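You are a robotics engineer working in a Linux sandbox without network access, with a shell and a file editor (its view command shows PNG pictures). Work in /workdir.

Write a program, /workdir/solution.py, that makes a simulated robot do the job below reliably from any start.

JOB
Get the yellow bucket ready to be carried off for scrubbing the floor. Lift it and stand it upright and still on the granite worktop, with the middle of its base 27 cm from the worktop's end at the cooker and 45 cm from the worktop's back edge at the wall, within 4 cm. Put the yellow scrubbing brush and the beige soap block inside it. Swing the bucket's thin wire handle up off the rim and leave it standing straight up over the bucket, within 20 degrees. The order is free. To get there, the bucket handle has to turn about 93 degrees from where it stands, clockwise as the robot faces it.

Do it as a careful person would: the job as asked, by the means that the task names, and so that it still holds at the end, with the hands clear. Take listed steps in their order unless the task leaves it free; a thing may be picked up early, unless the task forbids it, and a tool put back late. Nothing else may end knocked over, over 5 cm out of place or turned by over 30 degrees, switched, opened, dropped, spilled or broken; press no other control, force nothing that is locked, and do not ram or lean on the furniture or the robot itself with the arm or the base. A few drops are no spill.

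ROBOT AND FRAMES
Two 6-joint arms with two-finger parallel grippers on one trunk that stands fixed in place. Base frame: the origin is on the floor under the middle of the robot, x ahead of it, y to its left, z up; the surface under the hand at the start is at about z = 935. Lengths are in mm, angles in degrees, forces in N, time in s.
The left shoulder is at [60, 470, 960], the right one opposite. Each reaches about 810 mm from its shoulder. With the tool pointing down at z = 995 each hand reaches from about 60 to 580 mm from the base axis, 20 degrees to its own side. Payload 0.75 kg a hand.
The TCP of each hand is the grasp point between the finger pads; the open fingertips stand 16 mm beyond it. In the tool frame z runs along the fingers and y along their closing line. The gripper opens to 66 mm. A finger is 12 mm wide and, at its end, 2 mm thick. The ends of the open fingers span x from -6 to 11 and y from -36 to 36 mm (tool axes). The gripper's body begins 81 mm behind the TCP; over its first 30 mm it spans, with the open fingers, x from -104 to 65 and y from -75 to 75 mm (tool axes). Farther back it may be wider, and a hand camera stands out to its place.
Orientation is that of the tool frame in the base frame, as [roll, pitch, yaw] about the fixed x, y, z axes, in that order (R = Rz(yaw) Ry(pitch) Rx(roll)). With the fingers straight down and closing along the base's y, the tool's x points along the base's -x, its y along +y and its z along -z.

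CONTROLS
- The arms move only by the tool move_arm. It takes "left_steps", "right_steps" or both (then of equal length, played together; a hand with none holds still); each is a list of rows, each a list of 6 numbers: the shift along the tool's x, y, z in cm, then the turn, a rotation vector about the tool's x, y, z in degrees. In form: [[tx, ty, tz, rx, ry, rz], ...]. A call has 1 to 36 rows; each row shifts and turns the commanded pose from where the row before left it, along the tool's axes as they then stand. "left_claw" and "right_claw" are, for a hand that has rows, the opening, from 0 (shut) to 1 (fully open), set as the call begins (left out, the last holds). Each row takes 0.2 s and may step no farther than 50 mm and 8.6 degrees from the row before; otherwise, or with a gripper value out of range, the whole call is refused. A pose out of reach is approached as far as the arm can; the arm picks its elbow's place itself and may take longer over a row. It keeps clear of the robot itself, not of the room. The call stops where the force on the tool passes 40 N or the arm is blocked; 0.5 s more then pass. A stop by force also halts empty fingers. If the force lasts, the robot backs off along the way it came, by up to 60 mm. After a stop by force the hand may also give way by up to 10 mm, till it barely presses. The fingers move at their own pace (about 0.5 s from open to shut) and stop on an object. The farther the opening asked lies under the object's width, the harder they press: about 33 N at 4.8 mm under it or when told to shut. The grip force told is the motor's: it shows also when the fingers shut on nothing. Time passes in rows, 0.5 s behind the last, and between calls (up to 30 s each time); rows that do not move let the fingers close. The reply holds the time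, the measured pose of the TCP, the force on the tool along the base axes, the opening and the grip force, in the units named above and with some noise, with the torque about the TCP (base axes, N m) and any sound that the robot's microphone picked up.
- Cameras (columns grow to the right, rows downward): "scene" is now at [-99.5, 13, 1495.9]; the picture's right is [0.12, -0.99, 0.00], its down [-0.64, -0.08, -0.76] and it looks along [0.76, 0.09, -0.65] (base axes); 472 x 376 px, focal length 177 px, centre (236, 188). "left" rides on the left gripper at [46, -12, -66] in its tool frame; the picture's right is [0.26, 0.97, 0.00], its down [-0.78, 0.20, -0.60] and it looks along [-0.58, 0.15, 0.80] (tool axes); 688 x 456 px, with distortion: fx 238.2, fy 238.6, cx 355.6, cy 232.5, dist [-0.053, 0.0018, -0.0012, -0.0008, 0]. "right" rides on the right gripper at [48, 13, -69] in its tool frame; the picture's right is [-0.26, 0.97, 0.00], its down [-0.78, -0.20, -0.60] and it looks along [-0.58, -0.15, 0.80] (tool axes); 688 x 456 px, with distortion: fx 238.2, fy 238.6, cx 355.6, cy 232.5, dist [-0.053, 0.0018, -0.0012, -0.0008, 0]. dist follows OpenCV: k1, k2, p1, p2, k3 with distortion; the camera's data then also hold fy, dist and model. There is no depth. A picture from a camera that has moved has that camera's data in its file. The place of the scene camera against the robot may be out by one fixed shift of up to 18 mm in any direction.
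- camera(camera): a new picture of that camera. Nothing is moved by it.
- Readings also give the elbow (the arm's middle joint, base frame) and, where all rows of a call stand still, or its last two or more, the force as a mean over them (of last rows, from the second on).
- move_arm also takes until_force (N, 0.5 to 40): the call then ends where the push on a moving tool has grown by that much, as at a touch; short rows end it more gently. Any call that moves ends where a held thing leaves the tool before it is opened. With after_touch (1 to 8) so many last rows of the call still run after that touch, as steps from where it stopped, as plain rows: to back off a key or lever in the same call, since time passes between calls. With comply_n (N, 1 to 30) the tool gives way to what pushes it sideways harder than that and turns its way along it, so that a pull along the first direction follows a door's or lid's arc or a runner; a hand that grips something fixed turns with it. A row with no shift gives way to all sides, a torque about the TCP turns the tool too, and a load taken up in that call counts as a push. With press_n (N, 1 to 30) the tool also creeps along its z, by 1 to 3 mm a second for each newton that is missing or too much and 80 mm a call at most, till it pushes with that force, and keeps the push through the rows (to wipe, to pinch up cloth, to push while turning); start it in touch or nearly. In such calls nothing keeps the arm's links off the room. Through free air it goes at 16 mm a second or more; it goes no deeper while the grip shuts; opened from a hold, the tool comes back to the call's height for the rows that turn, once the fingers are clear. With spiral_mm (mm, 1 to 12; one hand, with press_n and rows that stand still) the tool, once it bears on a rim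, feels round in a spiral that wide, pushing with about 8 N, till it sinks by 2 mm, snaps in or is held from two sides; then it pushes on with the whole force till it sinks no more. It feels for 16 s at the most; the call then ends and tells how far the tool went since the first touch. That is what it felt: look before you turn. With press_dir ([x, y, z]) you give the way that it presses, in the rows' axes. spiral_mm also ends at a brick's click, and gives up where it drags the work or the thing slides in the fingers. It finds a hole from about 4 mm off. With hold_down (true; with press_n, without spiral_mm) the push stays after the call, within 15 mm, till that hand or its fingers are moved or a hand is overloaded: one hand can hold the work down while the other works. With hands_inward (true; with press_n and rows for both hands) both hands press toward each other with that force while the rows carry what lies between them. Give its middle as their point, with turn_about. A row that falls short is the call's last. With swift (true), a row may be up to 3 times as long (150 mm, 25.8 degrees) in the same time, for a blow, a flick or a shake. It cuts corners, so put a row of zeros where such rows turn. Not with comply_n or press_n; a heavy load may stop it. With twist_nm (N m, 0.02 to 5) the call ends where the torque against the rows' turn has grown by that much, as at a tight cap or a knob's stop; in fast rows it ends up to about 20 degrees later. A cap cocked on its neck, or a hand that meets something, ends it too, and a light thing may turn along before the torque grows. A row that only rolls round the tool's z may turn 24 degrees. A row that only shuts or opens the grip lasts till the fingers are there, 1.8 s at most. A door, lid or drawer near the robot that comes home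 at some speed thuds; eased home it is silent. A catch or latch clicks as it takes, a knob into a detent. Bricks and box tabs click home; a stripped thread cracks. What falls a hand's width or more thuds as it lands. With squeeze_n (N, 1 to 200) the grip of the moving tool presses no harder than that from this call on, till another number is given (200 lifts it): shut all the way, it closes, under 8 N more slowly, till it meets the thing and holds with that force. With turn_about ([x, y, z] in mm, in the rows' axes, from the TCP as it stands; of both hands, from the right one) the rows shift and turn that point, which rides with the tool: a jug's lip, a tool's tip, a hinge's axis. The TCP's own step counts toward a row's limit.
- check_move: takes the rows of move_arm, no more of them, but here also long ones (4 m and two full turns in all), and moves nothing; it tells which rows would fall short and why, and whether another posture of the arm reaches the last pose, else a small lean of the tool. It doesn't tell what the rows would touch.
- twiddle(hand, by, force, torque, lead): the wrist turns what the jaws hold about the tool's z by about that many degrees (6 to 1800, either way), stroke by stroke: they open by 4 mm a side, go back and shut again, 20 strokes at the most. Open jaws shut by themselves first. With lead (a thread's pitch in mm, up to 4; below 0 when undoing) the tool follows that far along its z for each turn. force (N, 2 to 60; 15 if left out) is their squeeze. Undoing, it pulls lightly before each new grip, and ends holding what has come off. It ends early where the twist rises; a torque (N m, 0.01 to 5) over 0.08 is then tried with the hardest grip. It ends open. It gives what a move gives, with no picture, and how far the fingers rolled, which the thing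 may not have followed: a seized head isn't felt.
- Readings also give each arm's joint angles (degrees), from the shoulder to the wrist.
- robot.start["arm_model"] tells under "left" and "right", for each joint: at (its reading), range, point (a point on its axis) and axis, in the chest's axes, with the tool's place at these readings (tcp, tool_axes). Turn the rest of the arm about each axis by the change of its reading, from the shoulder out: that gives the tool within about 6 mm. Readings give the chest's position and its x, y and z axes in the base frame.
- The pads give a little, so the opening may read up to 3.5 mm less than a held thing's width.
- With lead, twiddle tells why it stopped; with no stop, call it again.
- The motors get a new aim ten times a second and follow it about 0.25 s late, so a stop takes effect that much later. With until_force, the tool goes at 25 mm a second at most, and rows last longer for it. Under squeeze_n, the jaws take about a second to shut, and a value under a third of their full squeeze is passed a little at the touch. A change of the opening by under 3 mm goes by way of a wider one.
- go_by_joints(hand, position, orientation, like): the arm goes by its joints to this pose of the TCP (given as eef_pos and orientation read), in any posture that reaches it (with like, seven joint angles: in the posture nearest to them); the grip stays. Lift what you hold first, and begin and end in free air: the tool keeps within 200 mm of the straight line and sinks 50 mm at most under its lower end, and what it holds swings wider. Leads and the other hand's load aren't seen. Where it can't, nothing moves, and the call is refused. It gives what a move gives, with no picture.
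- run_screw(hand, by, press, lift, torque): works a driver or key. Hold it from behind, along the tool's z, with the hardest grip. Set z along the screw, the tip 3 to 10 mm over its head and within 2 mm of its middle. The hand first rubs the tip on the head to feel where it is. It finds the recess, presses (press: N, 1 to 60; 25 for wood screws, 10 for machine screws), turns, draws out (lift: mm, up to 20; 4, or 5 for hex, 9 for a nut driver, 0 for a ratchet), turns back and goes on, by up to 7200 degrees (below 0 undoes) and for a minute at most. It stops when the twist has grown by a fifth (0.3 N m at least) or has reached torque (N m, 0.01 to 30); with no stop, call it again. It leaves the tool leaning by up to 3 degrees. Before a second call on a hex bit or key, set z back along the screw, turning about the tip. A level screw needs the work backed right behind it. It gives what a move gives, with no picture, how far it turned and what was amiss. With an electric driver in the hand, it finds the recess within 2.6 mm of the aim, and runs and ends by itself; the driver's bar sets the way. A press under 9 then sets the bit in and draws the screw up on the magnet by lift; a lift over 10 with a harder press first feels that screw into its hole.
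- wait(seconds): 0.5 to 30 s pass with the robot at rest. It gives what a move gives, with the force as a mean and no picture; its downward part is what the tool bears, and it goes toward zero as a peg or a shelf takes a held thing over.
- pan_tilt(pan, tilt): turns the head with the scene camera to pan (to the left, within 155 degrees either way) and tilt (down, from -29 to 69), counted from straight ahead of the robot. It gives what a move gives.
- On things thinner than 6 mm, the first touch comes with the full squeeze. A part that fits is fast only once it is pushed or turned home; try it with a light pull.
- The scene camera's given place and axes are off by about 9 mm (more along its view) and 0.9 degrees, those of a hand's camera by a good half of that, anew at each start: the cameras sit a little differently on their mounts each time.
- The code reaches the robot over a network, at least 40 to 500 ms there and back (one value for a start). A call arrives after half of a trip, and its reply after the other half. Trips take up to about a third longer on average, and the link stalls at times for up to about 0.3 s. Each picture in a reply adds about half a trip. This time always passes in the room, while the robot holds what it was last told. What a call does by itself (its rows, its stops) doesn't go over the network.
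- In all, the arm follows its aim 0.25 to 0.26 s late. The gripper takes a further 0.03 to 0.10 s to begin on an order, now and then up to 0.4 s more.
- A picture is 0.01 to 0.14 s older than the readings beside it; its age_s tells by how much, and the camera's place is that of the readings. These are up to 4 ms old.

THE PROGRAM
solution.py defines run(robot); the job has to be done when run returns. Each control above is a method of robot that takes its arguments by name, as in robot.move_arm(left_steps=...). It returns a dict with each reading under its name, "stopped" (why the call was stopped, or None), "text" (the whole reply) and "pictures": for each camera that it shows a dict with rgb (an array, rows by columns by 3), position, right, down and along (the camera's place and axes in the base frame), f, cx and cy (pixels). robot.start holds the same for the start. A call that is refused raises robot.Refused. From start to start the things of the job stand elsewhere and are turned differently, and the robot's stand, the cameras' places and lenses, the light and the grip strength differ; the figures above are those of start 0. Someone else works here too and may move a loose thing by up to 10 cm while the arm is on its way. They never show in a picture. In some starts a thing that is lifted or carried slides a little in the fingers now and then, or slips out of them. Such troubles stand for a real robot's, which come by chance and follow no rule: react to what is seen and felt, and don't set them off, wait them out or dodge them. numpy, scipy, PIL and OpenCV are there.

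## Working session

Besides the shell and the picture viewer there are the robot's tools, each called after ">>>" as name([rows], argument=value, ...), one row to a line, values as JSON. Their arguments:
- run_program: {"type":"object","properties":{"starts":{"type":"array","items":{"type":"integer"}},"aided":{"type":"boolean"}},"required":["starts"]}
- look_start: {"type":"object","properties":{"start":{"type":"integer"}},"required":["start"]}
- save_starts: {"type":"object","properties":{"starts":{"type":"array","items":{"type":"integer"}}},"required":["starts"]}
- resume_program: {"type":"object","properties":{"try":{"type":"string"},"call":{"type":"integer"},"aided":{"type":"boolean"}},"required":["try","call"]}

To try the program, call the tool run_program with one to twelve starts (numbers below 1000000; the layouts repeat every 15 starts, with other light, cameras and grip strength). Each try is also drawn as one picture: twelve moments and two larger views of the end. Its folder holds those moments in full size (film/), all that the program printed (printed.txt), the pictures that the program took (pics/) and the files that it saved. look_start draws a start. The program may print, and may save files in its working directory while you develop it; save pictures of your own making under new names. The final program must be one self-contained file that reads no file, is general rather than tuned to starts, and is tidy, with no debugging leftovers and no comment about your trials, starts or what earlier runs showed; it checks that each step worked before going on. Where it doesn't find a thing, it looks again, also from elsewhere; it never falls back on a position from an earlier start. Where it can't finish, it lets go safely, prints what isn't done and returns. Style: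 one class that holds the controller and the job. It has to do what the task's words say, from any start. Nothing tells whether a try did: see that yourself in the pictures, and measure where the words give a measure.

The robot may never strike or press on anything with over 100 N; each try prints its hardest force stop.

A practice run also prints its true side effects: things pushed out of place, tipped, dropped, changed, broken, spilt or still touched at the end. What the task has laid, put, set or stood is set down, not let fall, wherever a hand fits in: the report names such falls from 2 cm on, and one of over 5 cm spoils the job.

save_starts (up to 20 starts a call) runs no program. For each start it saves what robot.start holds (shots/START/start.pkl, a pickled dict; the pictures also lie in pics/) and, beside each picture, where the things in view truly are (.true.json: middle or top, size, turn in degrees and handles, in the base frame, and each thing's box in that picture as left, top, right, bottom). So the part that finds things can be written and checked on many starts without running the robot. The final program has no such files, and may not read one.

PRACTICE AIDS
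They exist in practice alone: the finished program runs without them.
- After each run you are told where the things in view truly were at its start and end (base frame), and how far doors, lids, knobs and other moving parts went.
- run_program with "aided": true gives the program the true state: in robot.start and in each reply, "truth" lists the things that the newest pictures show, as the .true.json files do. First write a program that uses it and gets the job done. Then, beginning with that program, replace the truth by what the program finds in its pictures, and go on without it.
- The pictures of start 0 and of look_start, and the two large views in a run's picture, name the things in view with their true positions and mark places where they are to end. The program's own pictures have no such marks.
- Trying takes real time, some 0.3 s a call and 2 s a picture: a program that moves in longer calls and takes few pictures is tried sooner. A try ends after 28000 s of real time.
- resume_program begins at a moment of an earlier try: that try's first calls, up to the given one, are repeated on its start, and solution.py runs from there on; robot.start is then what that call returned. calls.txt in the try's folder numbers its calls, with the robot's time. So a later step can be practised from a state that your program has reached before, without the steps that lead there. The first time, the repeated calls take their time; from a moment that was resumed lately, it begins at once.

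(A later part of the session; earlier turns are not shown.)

View /tmp/all.png

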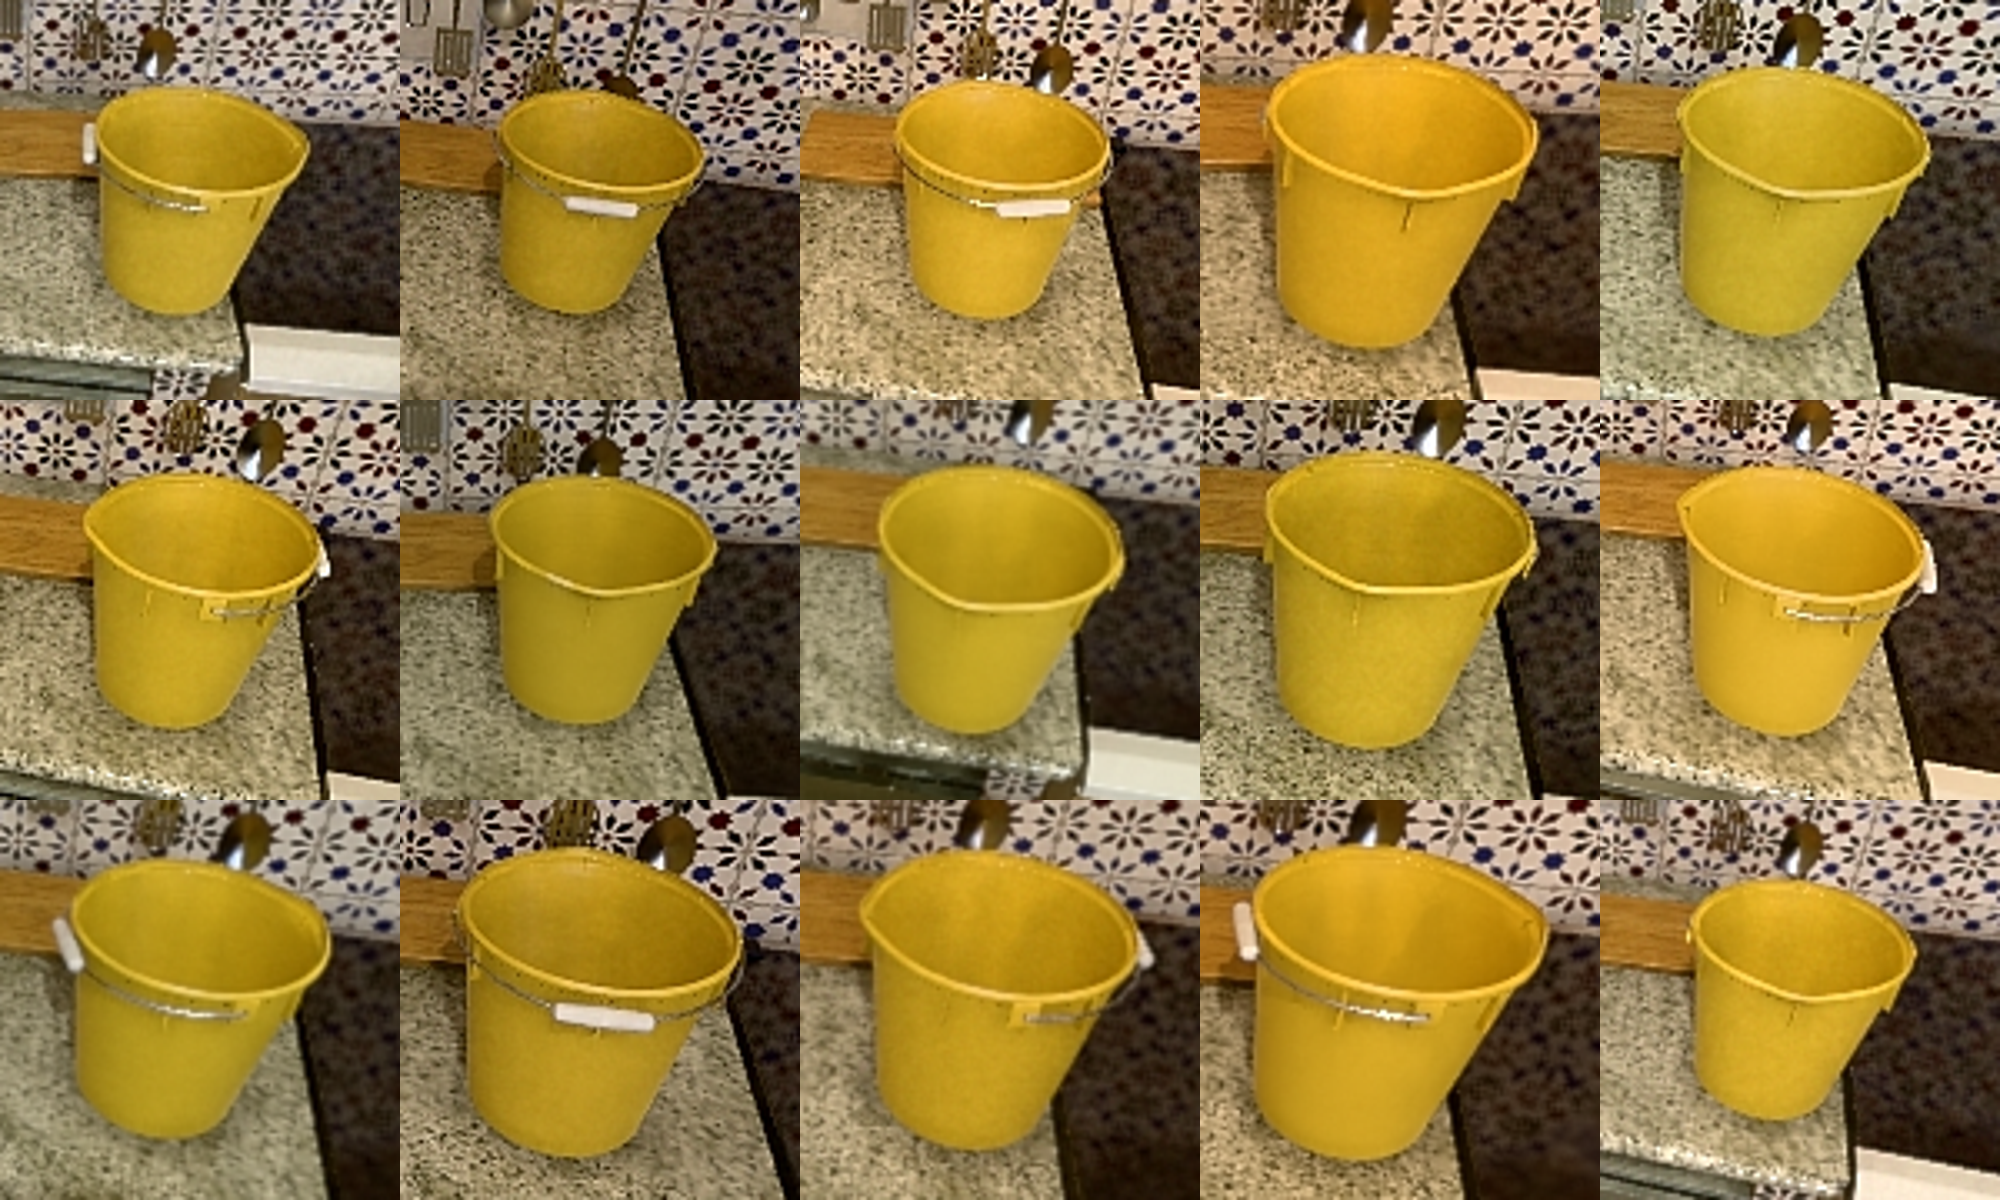

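View /tmp/a.png

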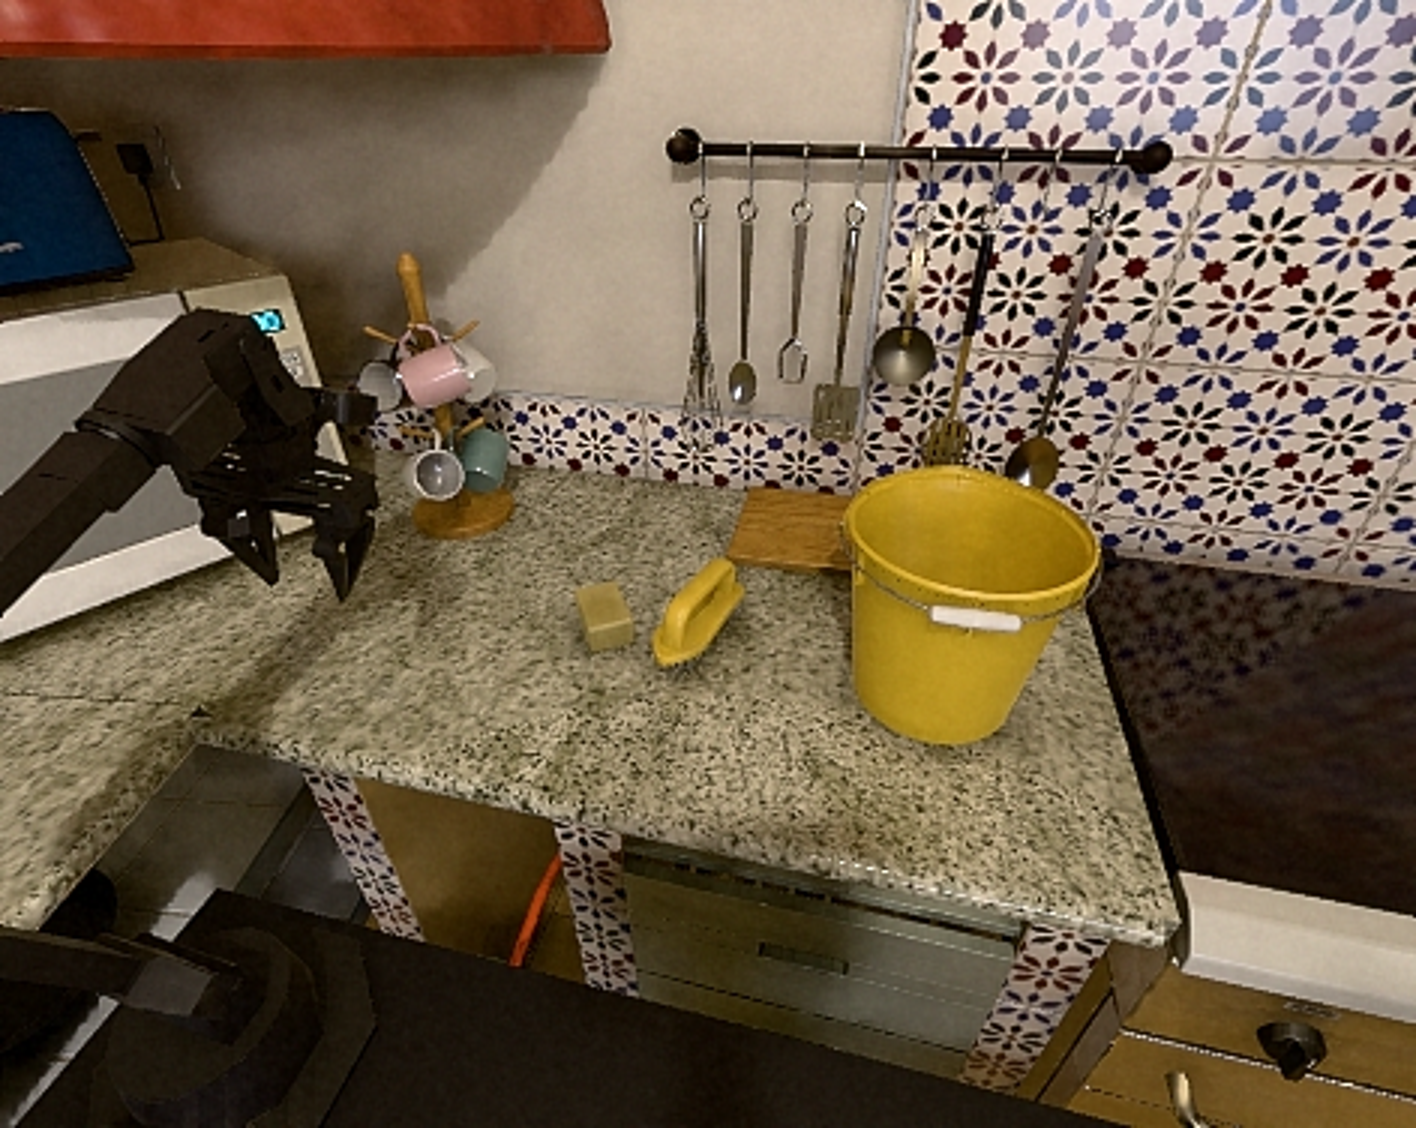

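>>> look_start(start=7)

```text
time: 0.0
left_eef_pos: [300.3, 470.2, 1158.0]
left_orientation: [180.0, -0.4, -179.9]
left_wrist_force: [-0.7, 0.5, -0.4]
left_torque: [-0.03, 0.02, -0.03]
left_gripper_width: 66.0
left_gripper_force: 0.0
left_joint angles: [0.0, -19.2, 0.0, 90.8, 0.0, 108.9, 0.0]
left_elbow: [17.0, 470.0, 1262.9]
right_eef_pos: [300.2, -470.3, 1158.2]
right_orientation: [-180.0, -0.4, 179.9]
right_wrist_force: [0.1, -0.1, -0.5]
right_torque: [-0.01, -0.04, 0.01]
right_gripper_width: 66.0
right_gripper_force: 0.1
right_joint angles: [0.0, -19.3, 0.0, 90.8, 0.0, 108.9, 0.0]
right_elbow: [17.1, -470.0, 1263.0]
chest position: [-0.1, -0.0, 960.2]
chest axes: [[1.0, 0.0, 0.0], [0.0, 1.0, 0.0], [0.0, 0.0, 1.0]]
head pan, tilt: [10.7, 49.3]
pictures: runs/002_start7/pics/000_scene.png, runs/002_start7/pics/000_right.png, runs/002_start7/pics/000_left.png
```

View /workdir/runs/002_start7/pics/000_scene.png

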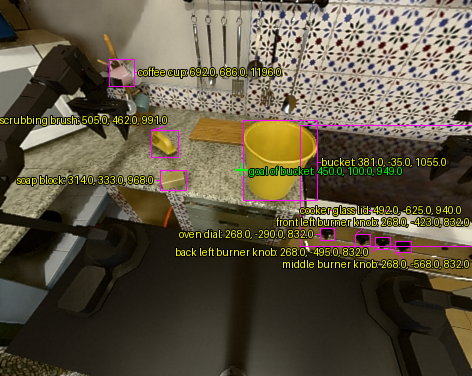

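```bash
mkdir -p /workdir/dev && cd /workdir/dev && cat > lib0.py <<'EOF'
import math, pickle, time
import numpy as np, cv2
from scipy.spatial.transform import Rotation as Rot
np.set_printoptions(precision=1, suppress=True, linewidth=200)
SH={'left':np.array([60.,470,960]),'right':np.array([60.,-470,960])}
def unit(v):
    v=np.asarray(v,float); return v/np.linalg.norm(v)
def rpy(o): return Rot.from_euler('xyz',o,degrees=True).as_matrix()
def rot(axis,deg): return Rot.from_rotvec(unit(axis)*math.radians(deg)).as_matrix()
def tool(heading,lean,roll=0):
    """heading: azimuth to which the fingers lean; lean from straight down; roll about tool z"""
    return rot([0,0,1],heading)@rot([0,1,0],-lean)@np.diag([-1.,1,-1])@rot([0,0,1],roll)
def az(hand,p):
    d=np.asarray(p)[:2]-SH[hand][:2]; return math.degrees(math.atan2(d[1],d[0]))
L1,L2,L3=305.9,300.,199.7
def ik(hand,p,R,flip=False):
    w=np.asarray(p,float)-L3*R[:,2]-SH[hand]
    d=np.linalg.norm(w)
    if d>L1+L2-0.5: return None
    q1=math.atan2(w[1],w[0]); r=math.hypot(w[0],w[1])
    el=math.atan2(r,w[2])
    a=math.acos((L1*L1+d*d-L2*L2)/(2*L1*d)); b=math.acos((L2*L2+d*d-L1*L1)/(2*L2*d))
    q2=math.degrees(el-a)-11.31; f=math.degrees(el+b); q4=f-q2
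    F=rot([0,0,1],math.degrees(q1))@rot([0,1,0],f)
    M=F.T@R
    q5,q6,q7=Rot.from_matrix(M).as_euler('ZYZ',degrees=True)
    if flip:
        q5=(q5+360)%360-180; q7=(q7+360)%360-180; q6=-q6
    s=-1 if hand=='left' else 1
    return np.array([s*math.degrees(q1),q2,0,q4,s*q5,q6,s*q7]),d
class Rig:
    def __init__(s,robot):
        s.r=robot; s.last=robot.start; s.log=[]
        s.cmd={h:s.meas(h) for h in SH}
    def meas(s,h): return np.array(s.last[h+'_eef_pos'],float),rpy(s.last[h+'_orientation'])
    def keep(s,rep,tag=''):
        s.last=rep; s.log.append((tag,rep,{h:(s.cmd[h][0].copy(),s.cmd[h][1].copy()) for h in SH})); return rep
    def rows(s,h,way,step=30,turn=7):
        p,R=s.cmd[h]; out=[]
        for p1,R1 in way:
            p1=np.asarray(p1,float); rv=Rot.from_matrix(R.T@R1).as_rotvec()
            n=max(1,math.ceil(max(np.linalg.norm(p1-p)/step,math.degrees(np.linalg.norm(rv))/turn)))
            dp=(p1-p)/n; dR=Rot.from_rotvec(rv/n).as_matrix()
            for i in range(n):
                out.append([*(R.T@dp/10),*np.degrees(rv/n)]); p=p+dp; R=R@dR
        return [[float(x) for x in r] for r in out],(p,R)
    def go(s,h,*way,step=30,turn=7,claw=None,tag='',hold=0,**kw):
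        rows,end=s.rows(h,way,step,turn)
        rows+=[[0.]*6]*hold
        while rows:
            part,rows=rows[:36],rows[36:]
            a={h+'_steps':part}
            if claw is not None: a[h+'_claw']=claw
            rep=s.r.move_arm(**a,**kw)
            if rep['stopped']: break
        s.cmd[h]=end; s.keep(rep,tag); s.show(h,tag)
        if rep['stopped']: s.cmd[h]=s.meas(h)
        return rep
    def show(s,h,tag=''):
        p,R=s.meas(h); rep=s.last
        print(f"[{rep['time']:.1f}] {tag} {h} p={p} err={p-s.cmd[h][0]} rerr={Rot.from_matrix(R@s.cmd[h][1].T).as_rotvec(degrees=True)} F={rep[h+'_wrist_force']} w={rep[h+'_gripper_width']} gf={rep[h+'_gripper_force']} q={rep[h+'_joint angles']} stop={rep['stopped']} pics={list(rep.get('pictures',{}))}")
    def pic(s,c,tag=''):
        return s.keep(s.r.camera(camera=c),tag)
    def save(s):
        pickle.dump(s.log,open('log.pkl','wb'))
EOF
cat > e1.py <<'EOF'
def run(robot):
    g=Rig(robot)
    try:
        print(robot.start.keys())
        T={t['name']:t for t in robot.start['truth']} if isinstance(robot.start['truth'],list) else robot.start['truth']
        print(T)
        b=np.array([470,-140,1161.])
        h='right'; a=az(h,b); u=np.array([math.cos(math.radians(a)),math.sin(math.radians(a)),0])
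        rep=g.go(h,(b-u*200+[0,0,130],tool(a,20)),tag='r1'); print(rep['text'])
        g.go(h,g.cmd[h],tag='still'); g.go(h,g.cmd[h],tag='still')
        rep=g.pic('right','r1'); print(rep['text'])
        g.go(h,(b-u*110+[0,0,130],tool(a,25)),tag='r2'); g.pic('right','r2')
        g.go(h,(b-u*30+[0,0,100],tool(a,35)),tag='r3'); g.pic('right','r3')
        g.pic('scene','s')
        g.go(h,(b-u*200+[0,0,100],tool(a,40)),(b-u*190+[0,0,-30],tool(a,50)),tag='r4'); g.pic('right','r4')
        h='left'
        s=np.array([439,344,968.]); a=az(h,s)
        g.go(h,(s+[-30,0,150],tool(a,0)),tag='l1'); g.pic('left','l1')
        g.go(h,(s+[0,0,80],tool(a,0)),tag='l2',claw=0.0); g.pic('left','l2')
        s=np.array([575,287,1024.]); a=az(h,s)
        g.go(h,(s+[-60,0,100],tool(a,15)),tag='l3',claw=1.0); g.pic('left','l3')
        g.go(h,(np.array([440,60,1200.]),tool(-65,45)),tag='l4'); g.pic('left','l4');g.pic('right','l4');g.pic('scene','l4')
        g.go(h,(np.array([455,40,1140.]),tool(-65,55)),tag='l5'); g.pic('left','l5')
        rep=g.keep(robot.pan_tilt(pan=0,tilt=35),'pt'); print(rep['text'],list(rep['pictures']))
        print(robot.check_move(left_steps=[[0,0,30,0,0,0]])['text'])
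    finally:
        g.save()
EOF
cat lib0.py e1.py > ../solution.py
python3 -c "
from lib0 import *
print(ik('left',[300.3,470.3,1158.1],rpy([-179.9,-0.4,179.9])))
b=np.array([470,-140,1161.])
h='right'; a=az(h,b); u=np.array([math.cos(math.radians(a)),math.sin(math.radians(a)),0])
for p,R in [(b-u*200+[0,0,130],tool(a,20)),(b-u*110+[0,0,130],tool(a,25)),(b-u*30+[0,0,100],tool(a,35)),(b-u*190+[0,0,-30],tool(a,50))]: print(ik(h,p,R))
print(ik('left',[440,60,1200.],tool(-65,45)),ik('left',[455,40,1140.],tool(-65,55)))
"
```

```text
(array([ -0.2, -19.4,   0. ,  90.9,   0.1, 108.8,  -0.2]), np.float64(465.464823088327))
(array([ 38.8,  -1.7,   0. ,  45.4,  -0. , 116.3,  -0. ]), np.float64(579.285788991825))
None
(array([38.8, 21.1,  0. , 25.4,  0. , 98.5,  0. ]), np.float64(601.3178697459781))
(array([ 38.8, -33.6,   0. , 120.5,  -0. ,  43.1,   0. ]), np.float64(351.03941521530896))
(array([ 41.4,  17.9,   0. ,  49.7,  17.5,  70.8, -23.1]), np.float64(572.2436089688606)) (array([ 40.8,  14.1,   0. ,  72.4,  28.5,  44.7, -35.5]), np.float64(521.8457305001641))
```

```bash
cd /workdir/dev && sed -i 's/b-u\*110+\[0,0,130\],tool(a,25)/b-u*110+[0,0,130],tool(a,33)/; s/b-u\*30+\[0,0,100\],tool(a,35)/b-u*30+[0,0,100],tool(a,42)/' e1.py && cat lib0.py e1.py > ../solution.py
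```

```text
(no output)
```

>>> run_program(starts=[0], aided=true)

```text
start 0: the program ran to its end; ended at 21 s after 25 calls; force stops 0; side effects: none; picture: runs/003_start0/film.png
truly, at the start (base frame, mm): bucket middle [470.0, -140.0, 1055.0], turned 180.0 degrees; far worktop top [510.0, 170.0, 949.0], turned -90.0 degrees; scrubbing brush middle [575.0, 287.0, 991.0], turned 91.0 degrees; soap block middle [439.0, 344.0, 968.0], turned -25.0 degrees; bucket handle middle [470.0, -34.0, 1139.0], turned to 93.0 degrees (shut 93.0, open -93.0); front left burner knob middle [318.0, -473.0, 832.0], turned to 0.0 degrees (shut 0.0, open 180.0); back left burner knob middle [318.0, -545.0, 832.0], turned to 0.0 degrees (shut 0.0, open 180.0); oven dial middle [318.0, -340.0, 832.0], turned to 0.0 degrees (shut 0.0, open 240.0); middle burner knob middle [318.0, -618.0, 832.0], turned to 0.0 degrees (shut 0.0, open 180.0); cooker glass lid middle [542.0, -675.0, 940.0], turned to -0.0 degrees (shut 0.0, open 90.0); oven light button middle [323.0, -750.0, 850.0], slid to -0.0 (shut 0.0, open 3.0)
truly, at the end (base frame, mm): bucket middle [470.0, -140.0, 1055.0], turned 180.0 degrees; far worktop top [510.0, 170.0, 949.0], turned -90.0 degrees; scrubbing brush middle [575.0, 287.0, 991.0], turned 91.0 degrees; soap block middle [439.0, 344.0, 968.0], turned -25.0 degrees; bucket handle middle [470.0, -34.0, 1139.0], turned to 93.0 degrees (shut 93.0, open -93.0); oven dial middle [318.0, -340.0, 832.0], turned to 0.0 degrees (shut 0.0, open 240.0); long bread board middle [750.0, -15.0, 957.0], turned -89.0 degrees; front left burner knob middle [318.0, -473.0, 832.0], turned to 0.0 degrees (shut 0.0, open 180.0); back left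 burner knob middle [318.0, -545.0, 832.0], turned to 0.0 degrees (shut 0.0, open 180.0)
truly, parts that move: bucket handle turns from 93 (shut) to -93 (open) degrees: 93 at the start, 93 to 93 on the way, 93 at the end; front left burner knob turns from 0 (shut) to 180 (open) degrees: 0 at the start, 0 to 0 on the way, 0 at the end; back left burner knob turns from 0 (shut) to 180 (open) degrees: 0 at the start, 0 to 0 on the way, 0 at the end; oven dial turns from 0 (shut) to 240 (open) degrees: 0 at the start, 0 to 0 on the way, 0 at the end; middle burner knob turns from 0 (shut) to 180 (open) degrees: 0 at the start, 0 to 0 on the way, 0 at the end; cooker glass lid turns from 0 (shut) to 90 (open) degrees: -0 at the start, -0 to -0 on the way, -0 at the end; oven light button slides from 0 (shut) to 3 (open) mm: -0 at the start, -0 to -0 on the way, -0 at the end
] still right p=[ 312.4 -266.9 1291. ] err=[-1.8 -1.5 -0. ] rerr=[-0.4 -0.1 -0.1] F=[-6.5, -7.5, -15.4] w=65.9 gf=0.2 q=[39.1, -1.9, 0.0, 45.4, -0.6, 116.7, -0.1] stop=None pics=[]
taken
[5.5] r2 right p=[ 382.2 -210.  1290.8] err=[-2.1 -1.  -0.2] rerr=[-1.1  0.5 -0.1] F=[-11.6, -11.7, -19.1] w=65.9 gf=0.1 q=[39.3, 6.6, 0.0, 39.2, -0.8, 102.4, 0.0] stop=None pics=[]
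[6.9] r3 right p=[ 443.8 -160.4 1264.1] err=[-2.8 -1.6  3.1] rerr=[-0.6 -0.3 -0.1] F=[1.0, -0.2, 7.0] w=65.9 gf=0.2 q=[39.2, 10.0, 0.0, 45.9, -0.8, 82.2, 0.0] stop=None pics=[]
[10.0] r4 right p=[ 324.4 -257.7 1126.6] err=[ 2.4  1.4 -4.4] rerr=[-1.3  0.7 -0. ] F=[9.7, 6.1, 7.0] w=65.9 gf=0.0 q=[39.1, -32.4, 0.0, 119.9, -0.8, 44.0, 0.3] stop=None pics=[]
[11.9] l1 left p=[ 405.   346.3 1118.5] err=[-4.   2.3  0.5] rerr=[0.3 0.4 0.3] F=[-13.7, 5.4, -9.3] w=65.9 gf=0.0 q=[19.8, 2.9, 0.0, 75.2, -0.1, 102.4, 1.6] stop=None pics=[]
[13.5] l2 left p=[ 438.6  344.  1052.4] err=[-0.4  0.   4.4] rerr=[ 0.3 -0.2  0.3] F=[3.0, -1.6, 7.0] w=0.0 gf=25.1 q=[18.6, 7.6, 0.0, 81.9, -0.3, 90.5, 0.4] stop=None pics=[]
[15.2] l3 left p=[ 514.6  289.2 1121.3] err=[-0.4  2.2 -2.7] rerr=[0.5 0.2 0.2] F=[-18.3, 7.8, -13.3] w=65.9 gf=0.0 q=[22.1, 18.7, 0.0, 53.9, -1.1, 92.8, 2.4] stop=None pics=[]
[17.8] l4 left p=[ 441.2   61.6 1192.3] err=[ 1.2  1.6 -7.7] rerr=[1.5 0.4 0.2] F=[-15.5, 14.3, -13.4] w=65.9 gf=0.1 q=[41.4, 18.3, 0.0, 50.0, 16.5, 71.3, -23.1] stop=None pics=[]
[19.4] l5 left p=[ 458.1   34.5 1117.4] err=[  3.1  -5.5 -22.6] rerr=[ 2.2  1.3 -0.2] F=[16.6, -14.9, 6.3] w=65.9 gf=0.1 q=[41.3, 16.4, 0.0, 72.0, 27.3, 45.0, -35.0] stop=None pics=[]
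time: 20.7
left_eef_pos: [458.0, 34.6, 1117.8]
left_orientation: [-179.5, 52.8, 115.3]
left_wrist_force: [15.8, -14.2, 5.8]
left_torque: [0.3, 0.2, -0.13]
left_gripper_width: 65.9
left_gripper_force: 0.1
left_joint angles: [41.2, 16.3, 0.0, 72.3, 27.5, 44.7, -35.1]
left_elbow: [166.0, 377.0, 1230.9]
right_eef_pos: [323.6, -259.0, 1123.9]
right_orientation: [-179.1, 48.7, -140.5]
right_wrist_force: [5.7, 4.6, 2.5]
right_torque: [-0.13, 0.17, -0.04]
right_gripper_width: 65.9
right_gripper_force: 0.1
right_joint angles: [39.0, -32.7, 0.0, 120.6, -0.8, 43.5, 0.3]
right_elbow: [-26.9, -541.0, 1244.9]
chest position: [0.0, -0.0, 960.0]
chest axes: [[1.0, 0.0, 0.0], [0.0, 1.0, 0.0], [0.0, 0.0, 1.0]]
head pan, tilt: [0.1, 35.1] []
left hand would fall short: row 1 (row 1: the arm is stretched; short by 109.0 mm and 0.0 degrees; no clear posture reaches the last pose from here)
```

```bash
cd /workdir/runs/003_start0; ls . pics; head -c 5000 printed.txt | cut -c1-400 | grep -v '^left_\|^right_'; cat calls.txt | cut -c1-150 | head -30
```

```text
.:
calls.txt
film
film.png
log.pkl
pics
printed.txt
solution.py

pics:
000_left.json
000_left.png
000_right.json
000_right.png
000_scene.json
000_scene.png
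004_right.json
004_right.png
007_right.json
007_right.png
009_right.json
009_right.png
010_scene.json
010_scene.png
012_right.json
012_right.png
014_left.json
014_left.png
017_left.json
017_left.png
019_left.json
019_left.png
022_left.json
022_left.png
023_right.json
023_right.png
024_scene.json
024_scene.png
026_left.json
026_left.png
dict_keys(['stopped', 'text', 'time', 'left_eef_pos', 'left_orientation', 'left_wrist_force', 'left_torque', 'left_gripper_width', 'left_gripper_force', 'left_joint angles', 'left_elbow', 'right_eef_pos', 'right_orientation', 'right_wrist_force', 'right_torque', 'right_gripper_width', 'right_gripper_force', 'right_joint angles', 'right_elbow', 'chest position', 'chest axes', 'head pan, tilt', 'tru
{'bucket': {'name': 'bucket', 'centre': [470.0, -140.0, 1055.0], 'size': [224.0, 221.0, 212.0], 'yaw': 180.0, 'tilt': 0, 'foot_top_z': [949.0, 1161.0]}, 'far worktop': {'name': 'far worktop', 'top': [510.0, 170.0, 949.0], 'size': [720.0, 320.0], 'yaw': -90.0}, 'scrubbing brush': {'name': 'scrubbing brush', 'centre': [575.0, 287.0, 991.0], 'size': [163.0, 63.0, 84.0], 'yaw': 91.0, 'tilt': 0, 'foot_
[2.6] r1 right p=[ 312.4 -267.1 1291.1] err=[-1.8 -1.7  0.1] rerr=[-0.3 -0.2 -0.2] F=[-8.7, -9.6, -21.6] w=65.9 gf=0.1 q=[39.0, -2.1, 0.0, 45.7, -0.5, 116.4, 0.0] stop=None pics=[]
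time: 2.6
right joints allow a turn about the tool's z of: [170.0, -170.0]
chest position: [0.0, -0.0, 960.0]
chest axes: [[1.0, 0.0, 0.0], [0.0, 1.0, 0.0], [0.0, 0.0, 1.0]]
head pan, tilt: [6.9, 40.4]
[3.4] still right p=[ 312.4 -267.  1290.9] err=[-1.8 -1.6 -0.1] rerr=[-0.4 -0.1 -0.1] F=[-6.9, -6.8, -17.0] w=65.9 gf=0.1 q=[39.1, -1.9, 0.0, 45.4, -0.6, 116.7, -0.1] stop=None pics=[]
[4.2] still right p=[ 312.4 -266.9 1291. ] err=[-1.8 -1.5 -0. ] rerr=[-0.4 -0.1 -0.1] F=[-6.5, -7.5, -15.4] w=65.9 gf=0.2 q=[39.1, -1.9, 0.0, 45.4, -0.6, 116.7, -0.1] stop=None pics=[]
taken
[5.5] r2 right p=[ 382.2 -210.  1290.8] err=[-2.1 -1.  -0.2] rerr=[-1.1  0.5 -0.1] F=[-11.6, -11.7, -19.1] w=65.9 gf=0.1 q=[39.3, 6.6, 0.0, 39.2, -0.8, 102.4, 0.0] stop=None pics=[]
[6.9] r3 right p=[ 443.8 -160.4 1264.1] err=[-2.8 -1.6  3.1] rerr=[-0.6 -0.3 -0.1] F=[1.0, -0.2, 7.0] w=65.9 gf=0.2 q=[39.2, 10.0, 0.0, 45.9, -0.8, 82.2, 0.0] stop=None pics=[]
[10.0] r4 right p=[ 324.4 -257.7 1126.6] err=[ 2.4  1.4 -4.4] rerr=[-1.3  0.7 -0. ] F=[9.7, 6.1, 7.0] w=65.9 gf=0.0 q=[39.1, -32.4, 0.0, 119.9, -0.8, 44.0, 0.3] stop=None pics=[]
[11.9] l1 left p=[ 405.   346.3 1118.5] err=[-4.   2.3  0.5] rerr=[0.3 0.4 0.3] F=[-13.7, 5.4, -9.3] w=65.9 gf=0.0 q=[19.8, 2.9, 0.0, 75.2, -0.1, 102.4, 1.6] stop=None pics=[]
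[13.5] l2 left p=[ 438.6  344.  1052.4] err=[-0.4  0.   4.4] rerr=[ 0.3 -0.2  0.3] F=[3.0, -1.6, 7.0] w=0.0 gf=25.1 q=[18.6, 7.6, 0.0, 81.9, -0.3, 90.5, 0.4] stop=None pics=[]
[15.2] l3 left p=[ 514.6  289.2 1121.3] err=[-0.4  2.2 -2.7] rerr=[0.5 0.2 0.2
1 2.6 s move_arm
2 3.4 s move_arm
3 4.2 s move_arm
4 4.3 s camera
5 5.5 s move_arm
6 5.6 s camera
7 6.9 s move_arm
8 7.0 s camera
9 7.1 s camera
10 10.0 s move_arm
11 10.1 s camera
12 11.9 s move_arm
13 12.2 s camera
14 13.5 s move_arm
15 13.6 s camera
16 15.2 s move_arm
17 15.3 s camera
18 17.8 s move_arm
19 17.9 s camera
20 18.0 s camera
21 18.2 s camera
22 19.4 s move_arm
23 19.5 s camera
24 20.7 s pan_tilt
25 20.8 s check_move
```

View /workdir/runs/003_start0/film.png

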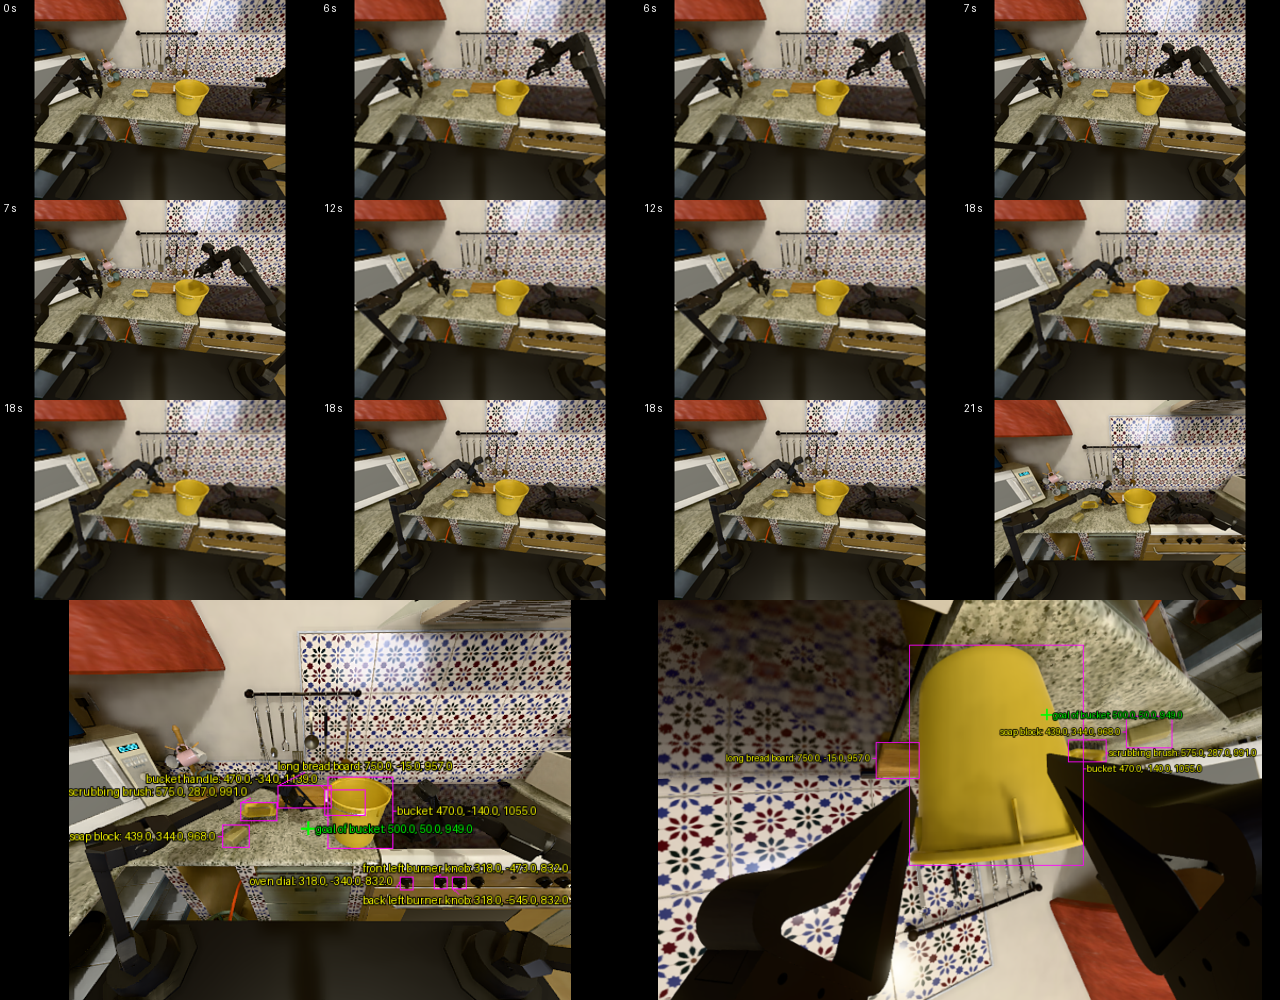

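```bash
cd /workdir/dev; cat > mont.py <<'EOF'
import sys
from PIL import Image, ImageDraw
def mont(files,out='/tmp/m.png',cols=2,scale=1.0):
    ims=[Image.open(f).convert('RGB') if isinstance(f,str) else Image.fromarray(f) for f in files]
    w=int(max(i.width for i in ims)*scale); h=int(max(i.height for i in ims)*scale)
    W=Image.new('RGB',(w*cols,h*((len(ims)+cols-1)//cols)))
    for k,(i,f) in enumerate(zip(ims,files)):
        i=i.resize((int(i.width*scale),int(i.height*scale)),Image.BICUBIC)
        if isinstance(f,str): ImageDraw.Draw(i).text((3,3),f.split('/')[-1],fill=(0,255,255))
        W.paste(i,((k%cols)*w,(k//cols)*h))
    W.save(out)
if __name__=='__main__':
    mont(sys.argv[3:],cols=int(sys.argv[1]),scale=float(sys.argv[2]))
EOF
cd ../runs/003_start0/pics; python3 /workdir/dev/mont.py 3 0.95 004_right.png 007_right.png 009_right.png 014_left.png 017_left.png 019_left.png 022_left.png 026_left.png 023_right.png
```

```text
(no output)
```

View /tmp/m.png

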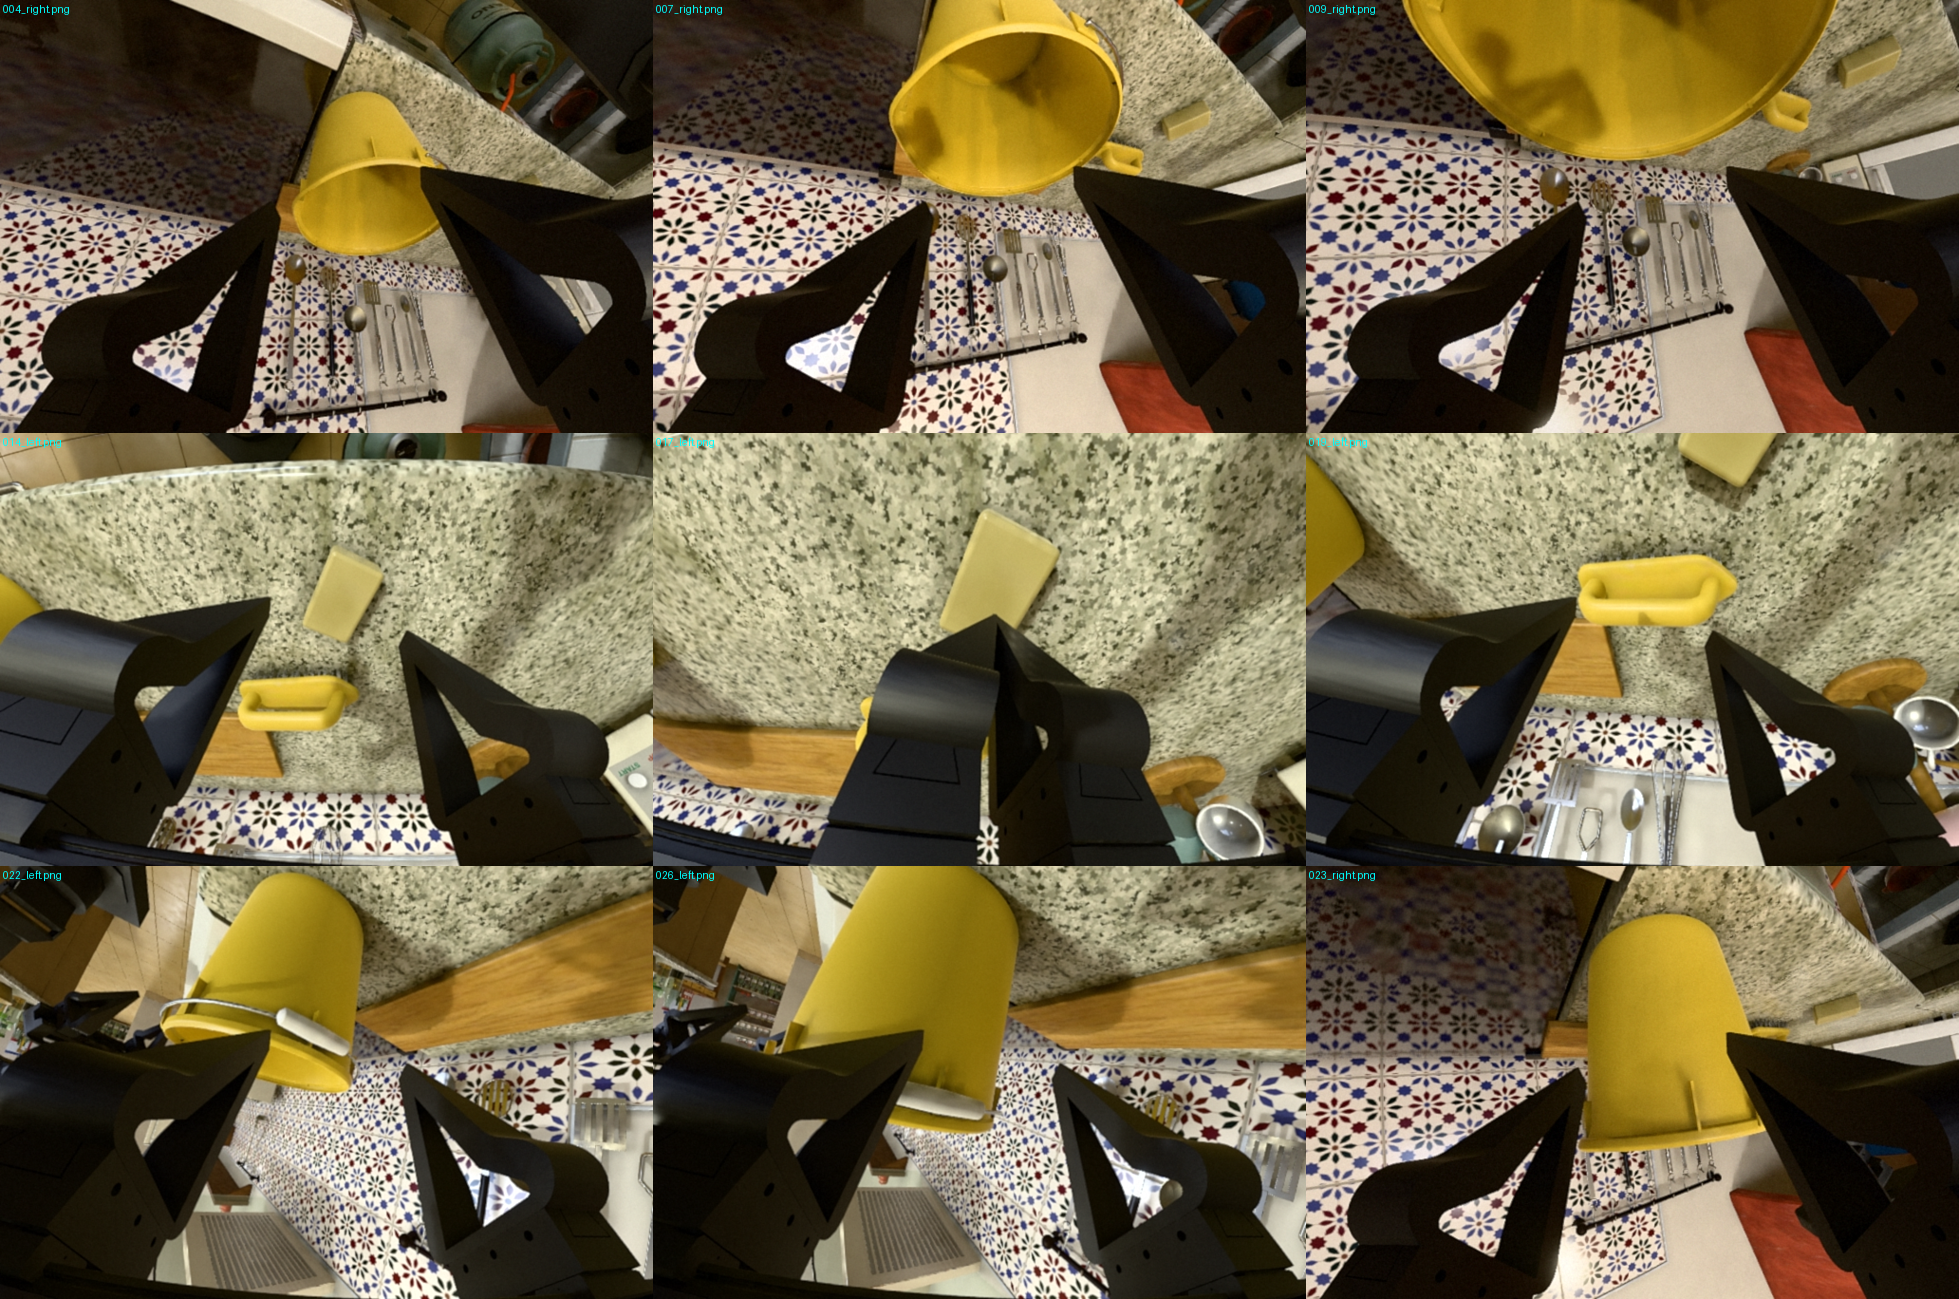

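```bash
cd /workdir/dev; cat > e2.py <<'EOF'
def run(robot):
    g=Rig(robot)
    rng=np.random.default_rng(1)
    try:
        # look at the left hand from the right hand and from the head
        g.go('right',([300,-200,1290],tool(60,60)),([280,-120,1270],tool(80,55)),tag='look')
        for roll in (0,90):
            g.go('left',([300,200,1200],tool(-48,0,roll)),tag='pose',claw=1.0 if roll==0 else 0.8); g.pic('right','hand'); g.pic('scene','hand')
        g.go('left',([300,200,1200],tool(-48,0,0)),tag='pose',claw=0.8)
        g.go('right',([300,-200,1290],tool(60,60)),([300,-470,1158],tool(0,0)),tag='back')
        for h,c in (('left',[420,250,1170]),('right',[420,-420,1170])):
            for k in range(9):
                while True:
                    p=np.array(c)+rng.uniform(-1,1,3)*[110,70 if h=='right' else 110,70]
                    R=tool(az(h,p)+rng.uniform(-30,30),rng.uniform(0,50),rng.uniform(-50,50))
                    s=ik(h,p,R)
                    if s and s[1]<585 and s[0][5]>25: break
                g.go(h,(p,R),tag='rand',claw=1.0)
                for j in range(3):
                    p2=p+rng.uniform(-1,1,3)*12; 
                    g.go(h,(p2,R),tag='small',step=10)
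                g.keep(robot.wait(seconds=1),'wait'); g.show(h,'wait')
            g.go(h,([300,SH[h][1],1158],tool(0,0)),tag='back')
    finally:
        g.save()
EOF
cat lib0.py e2.py > ../solution.py
```

```text
(no output)
```

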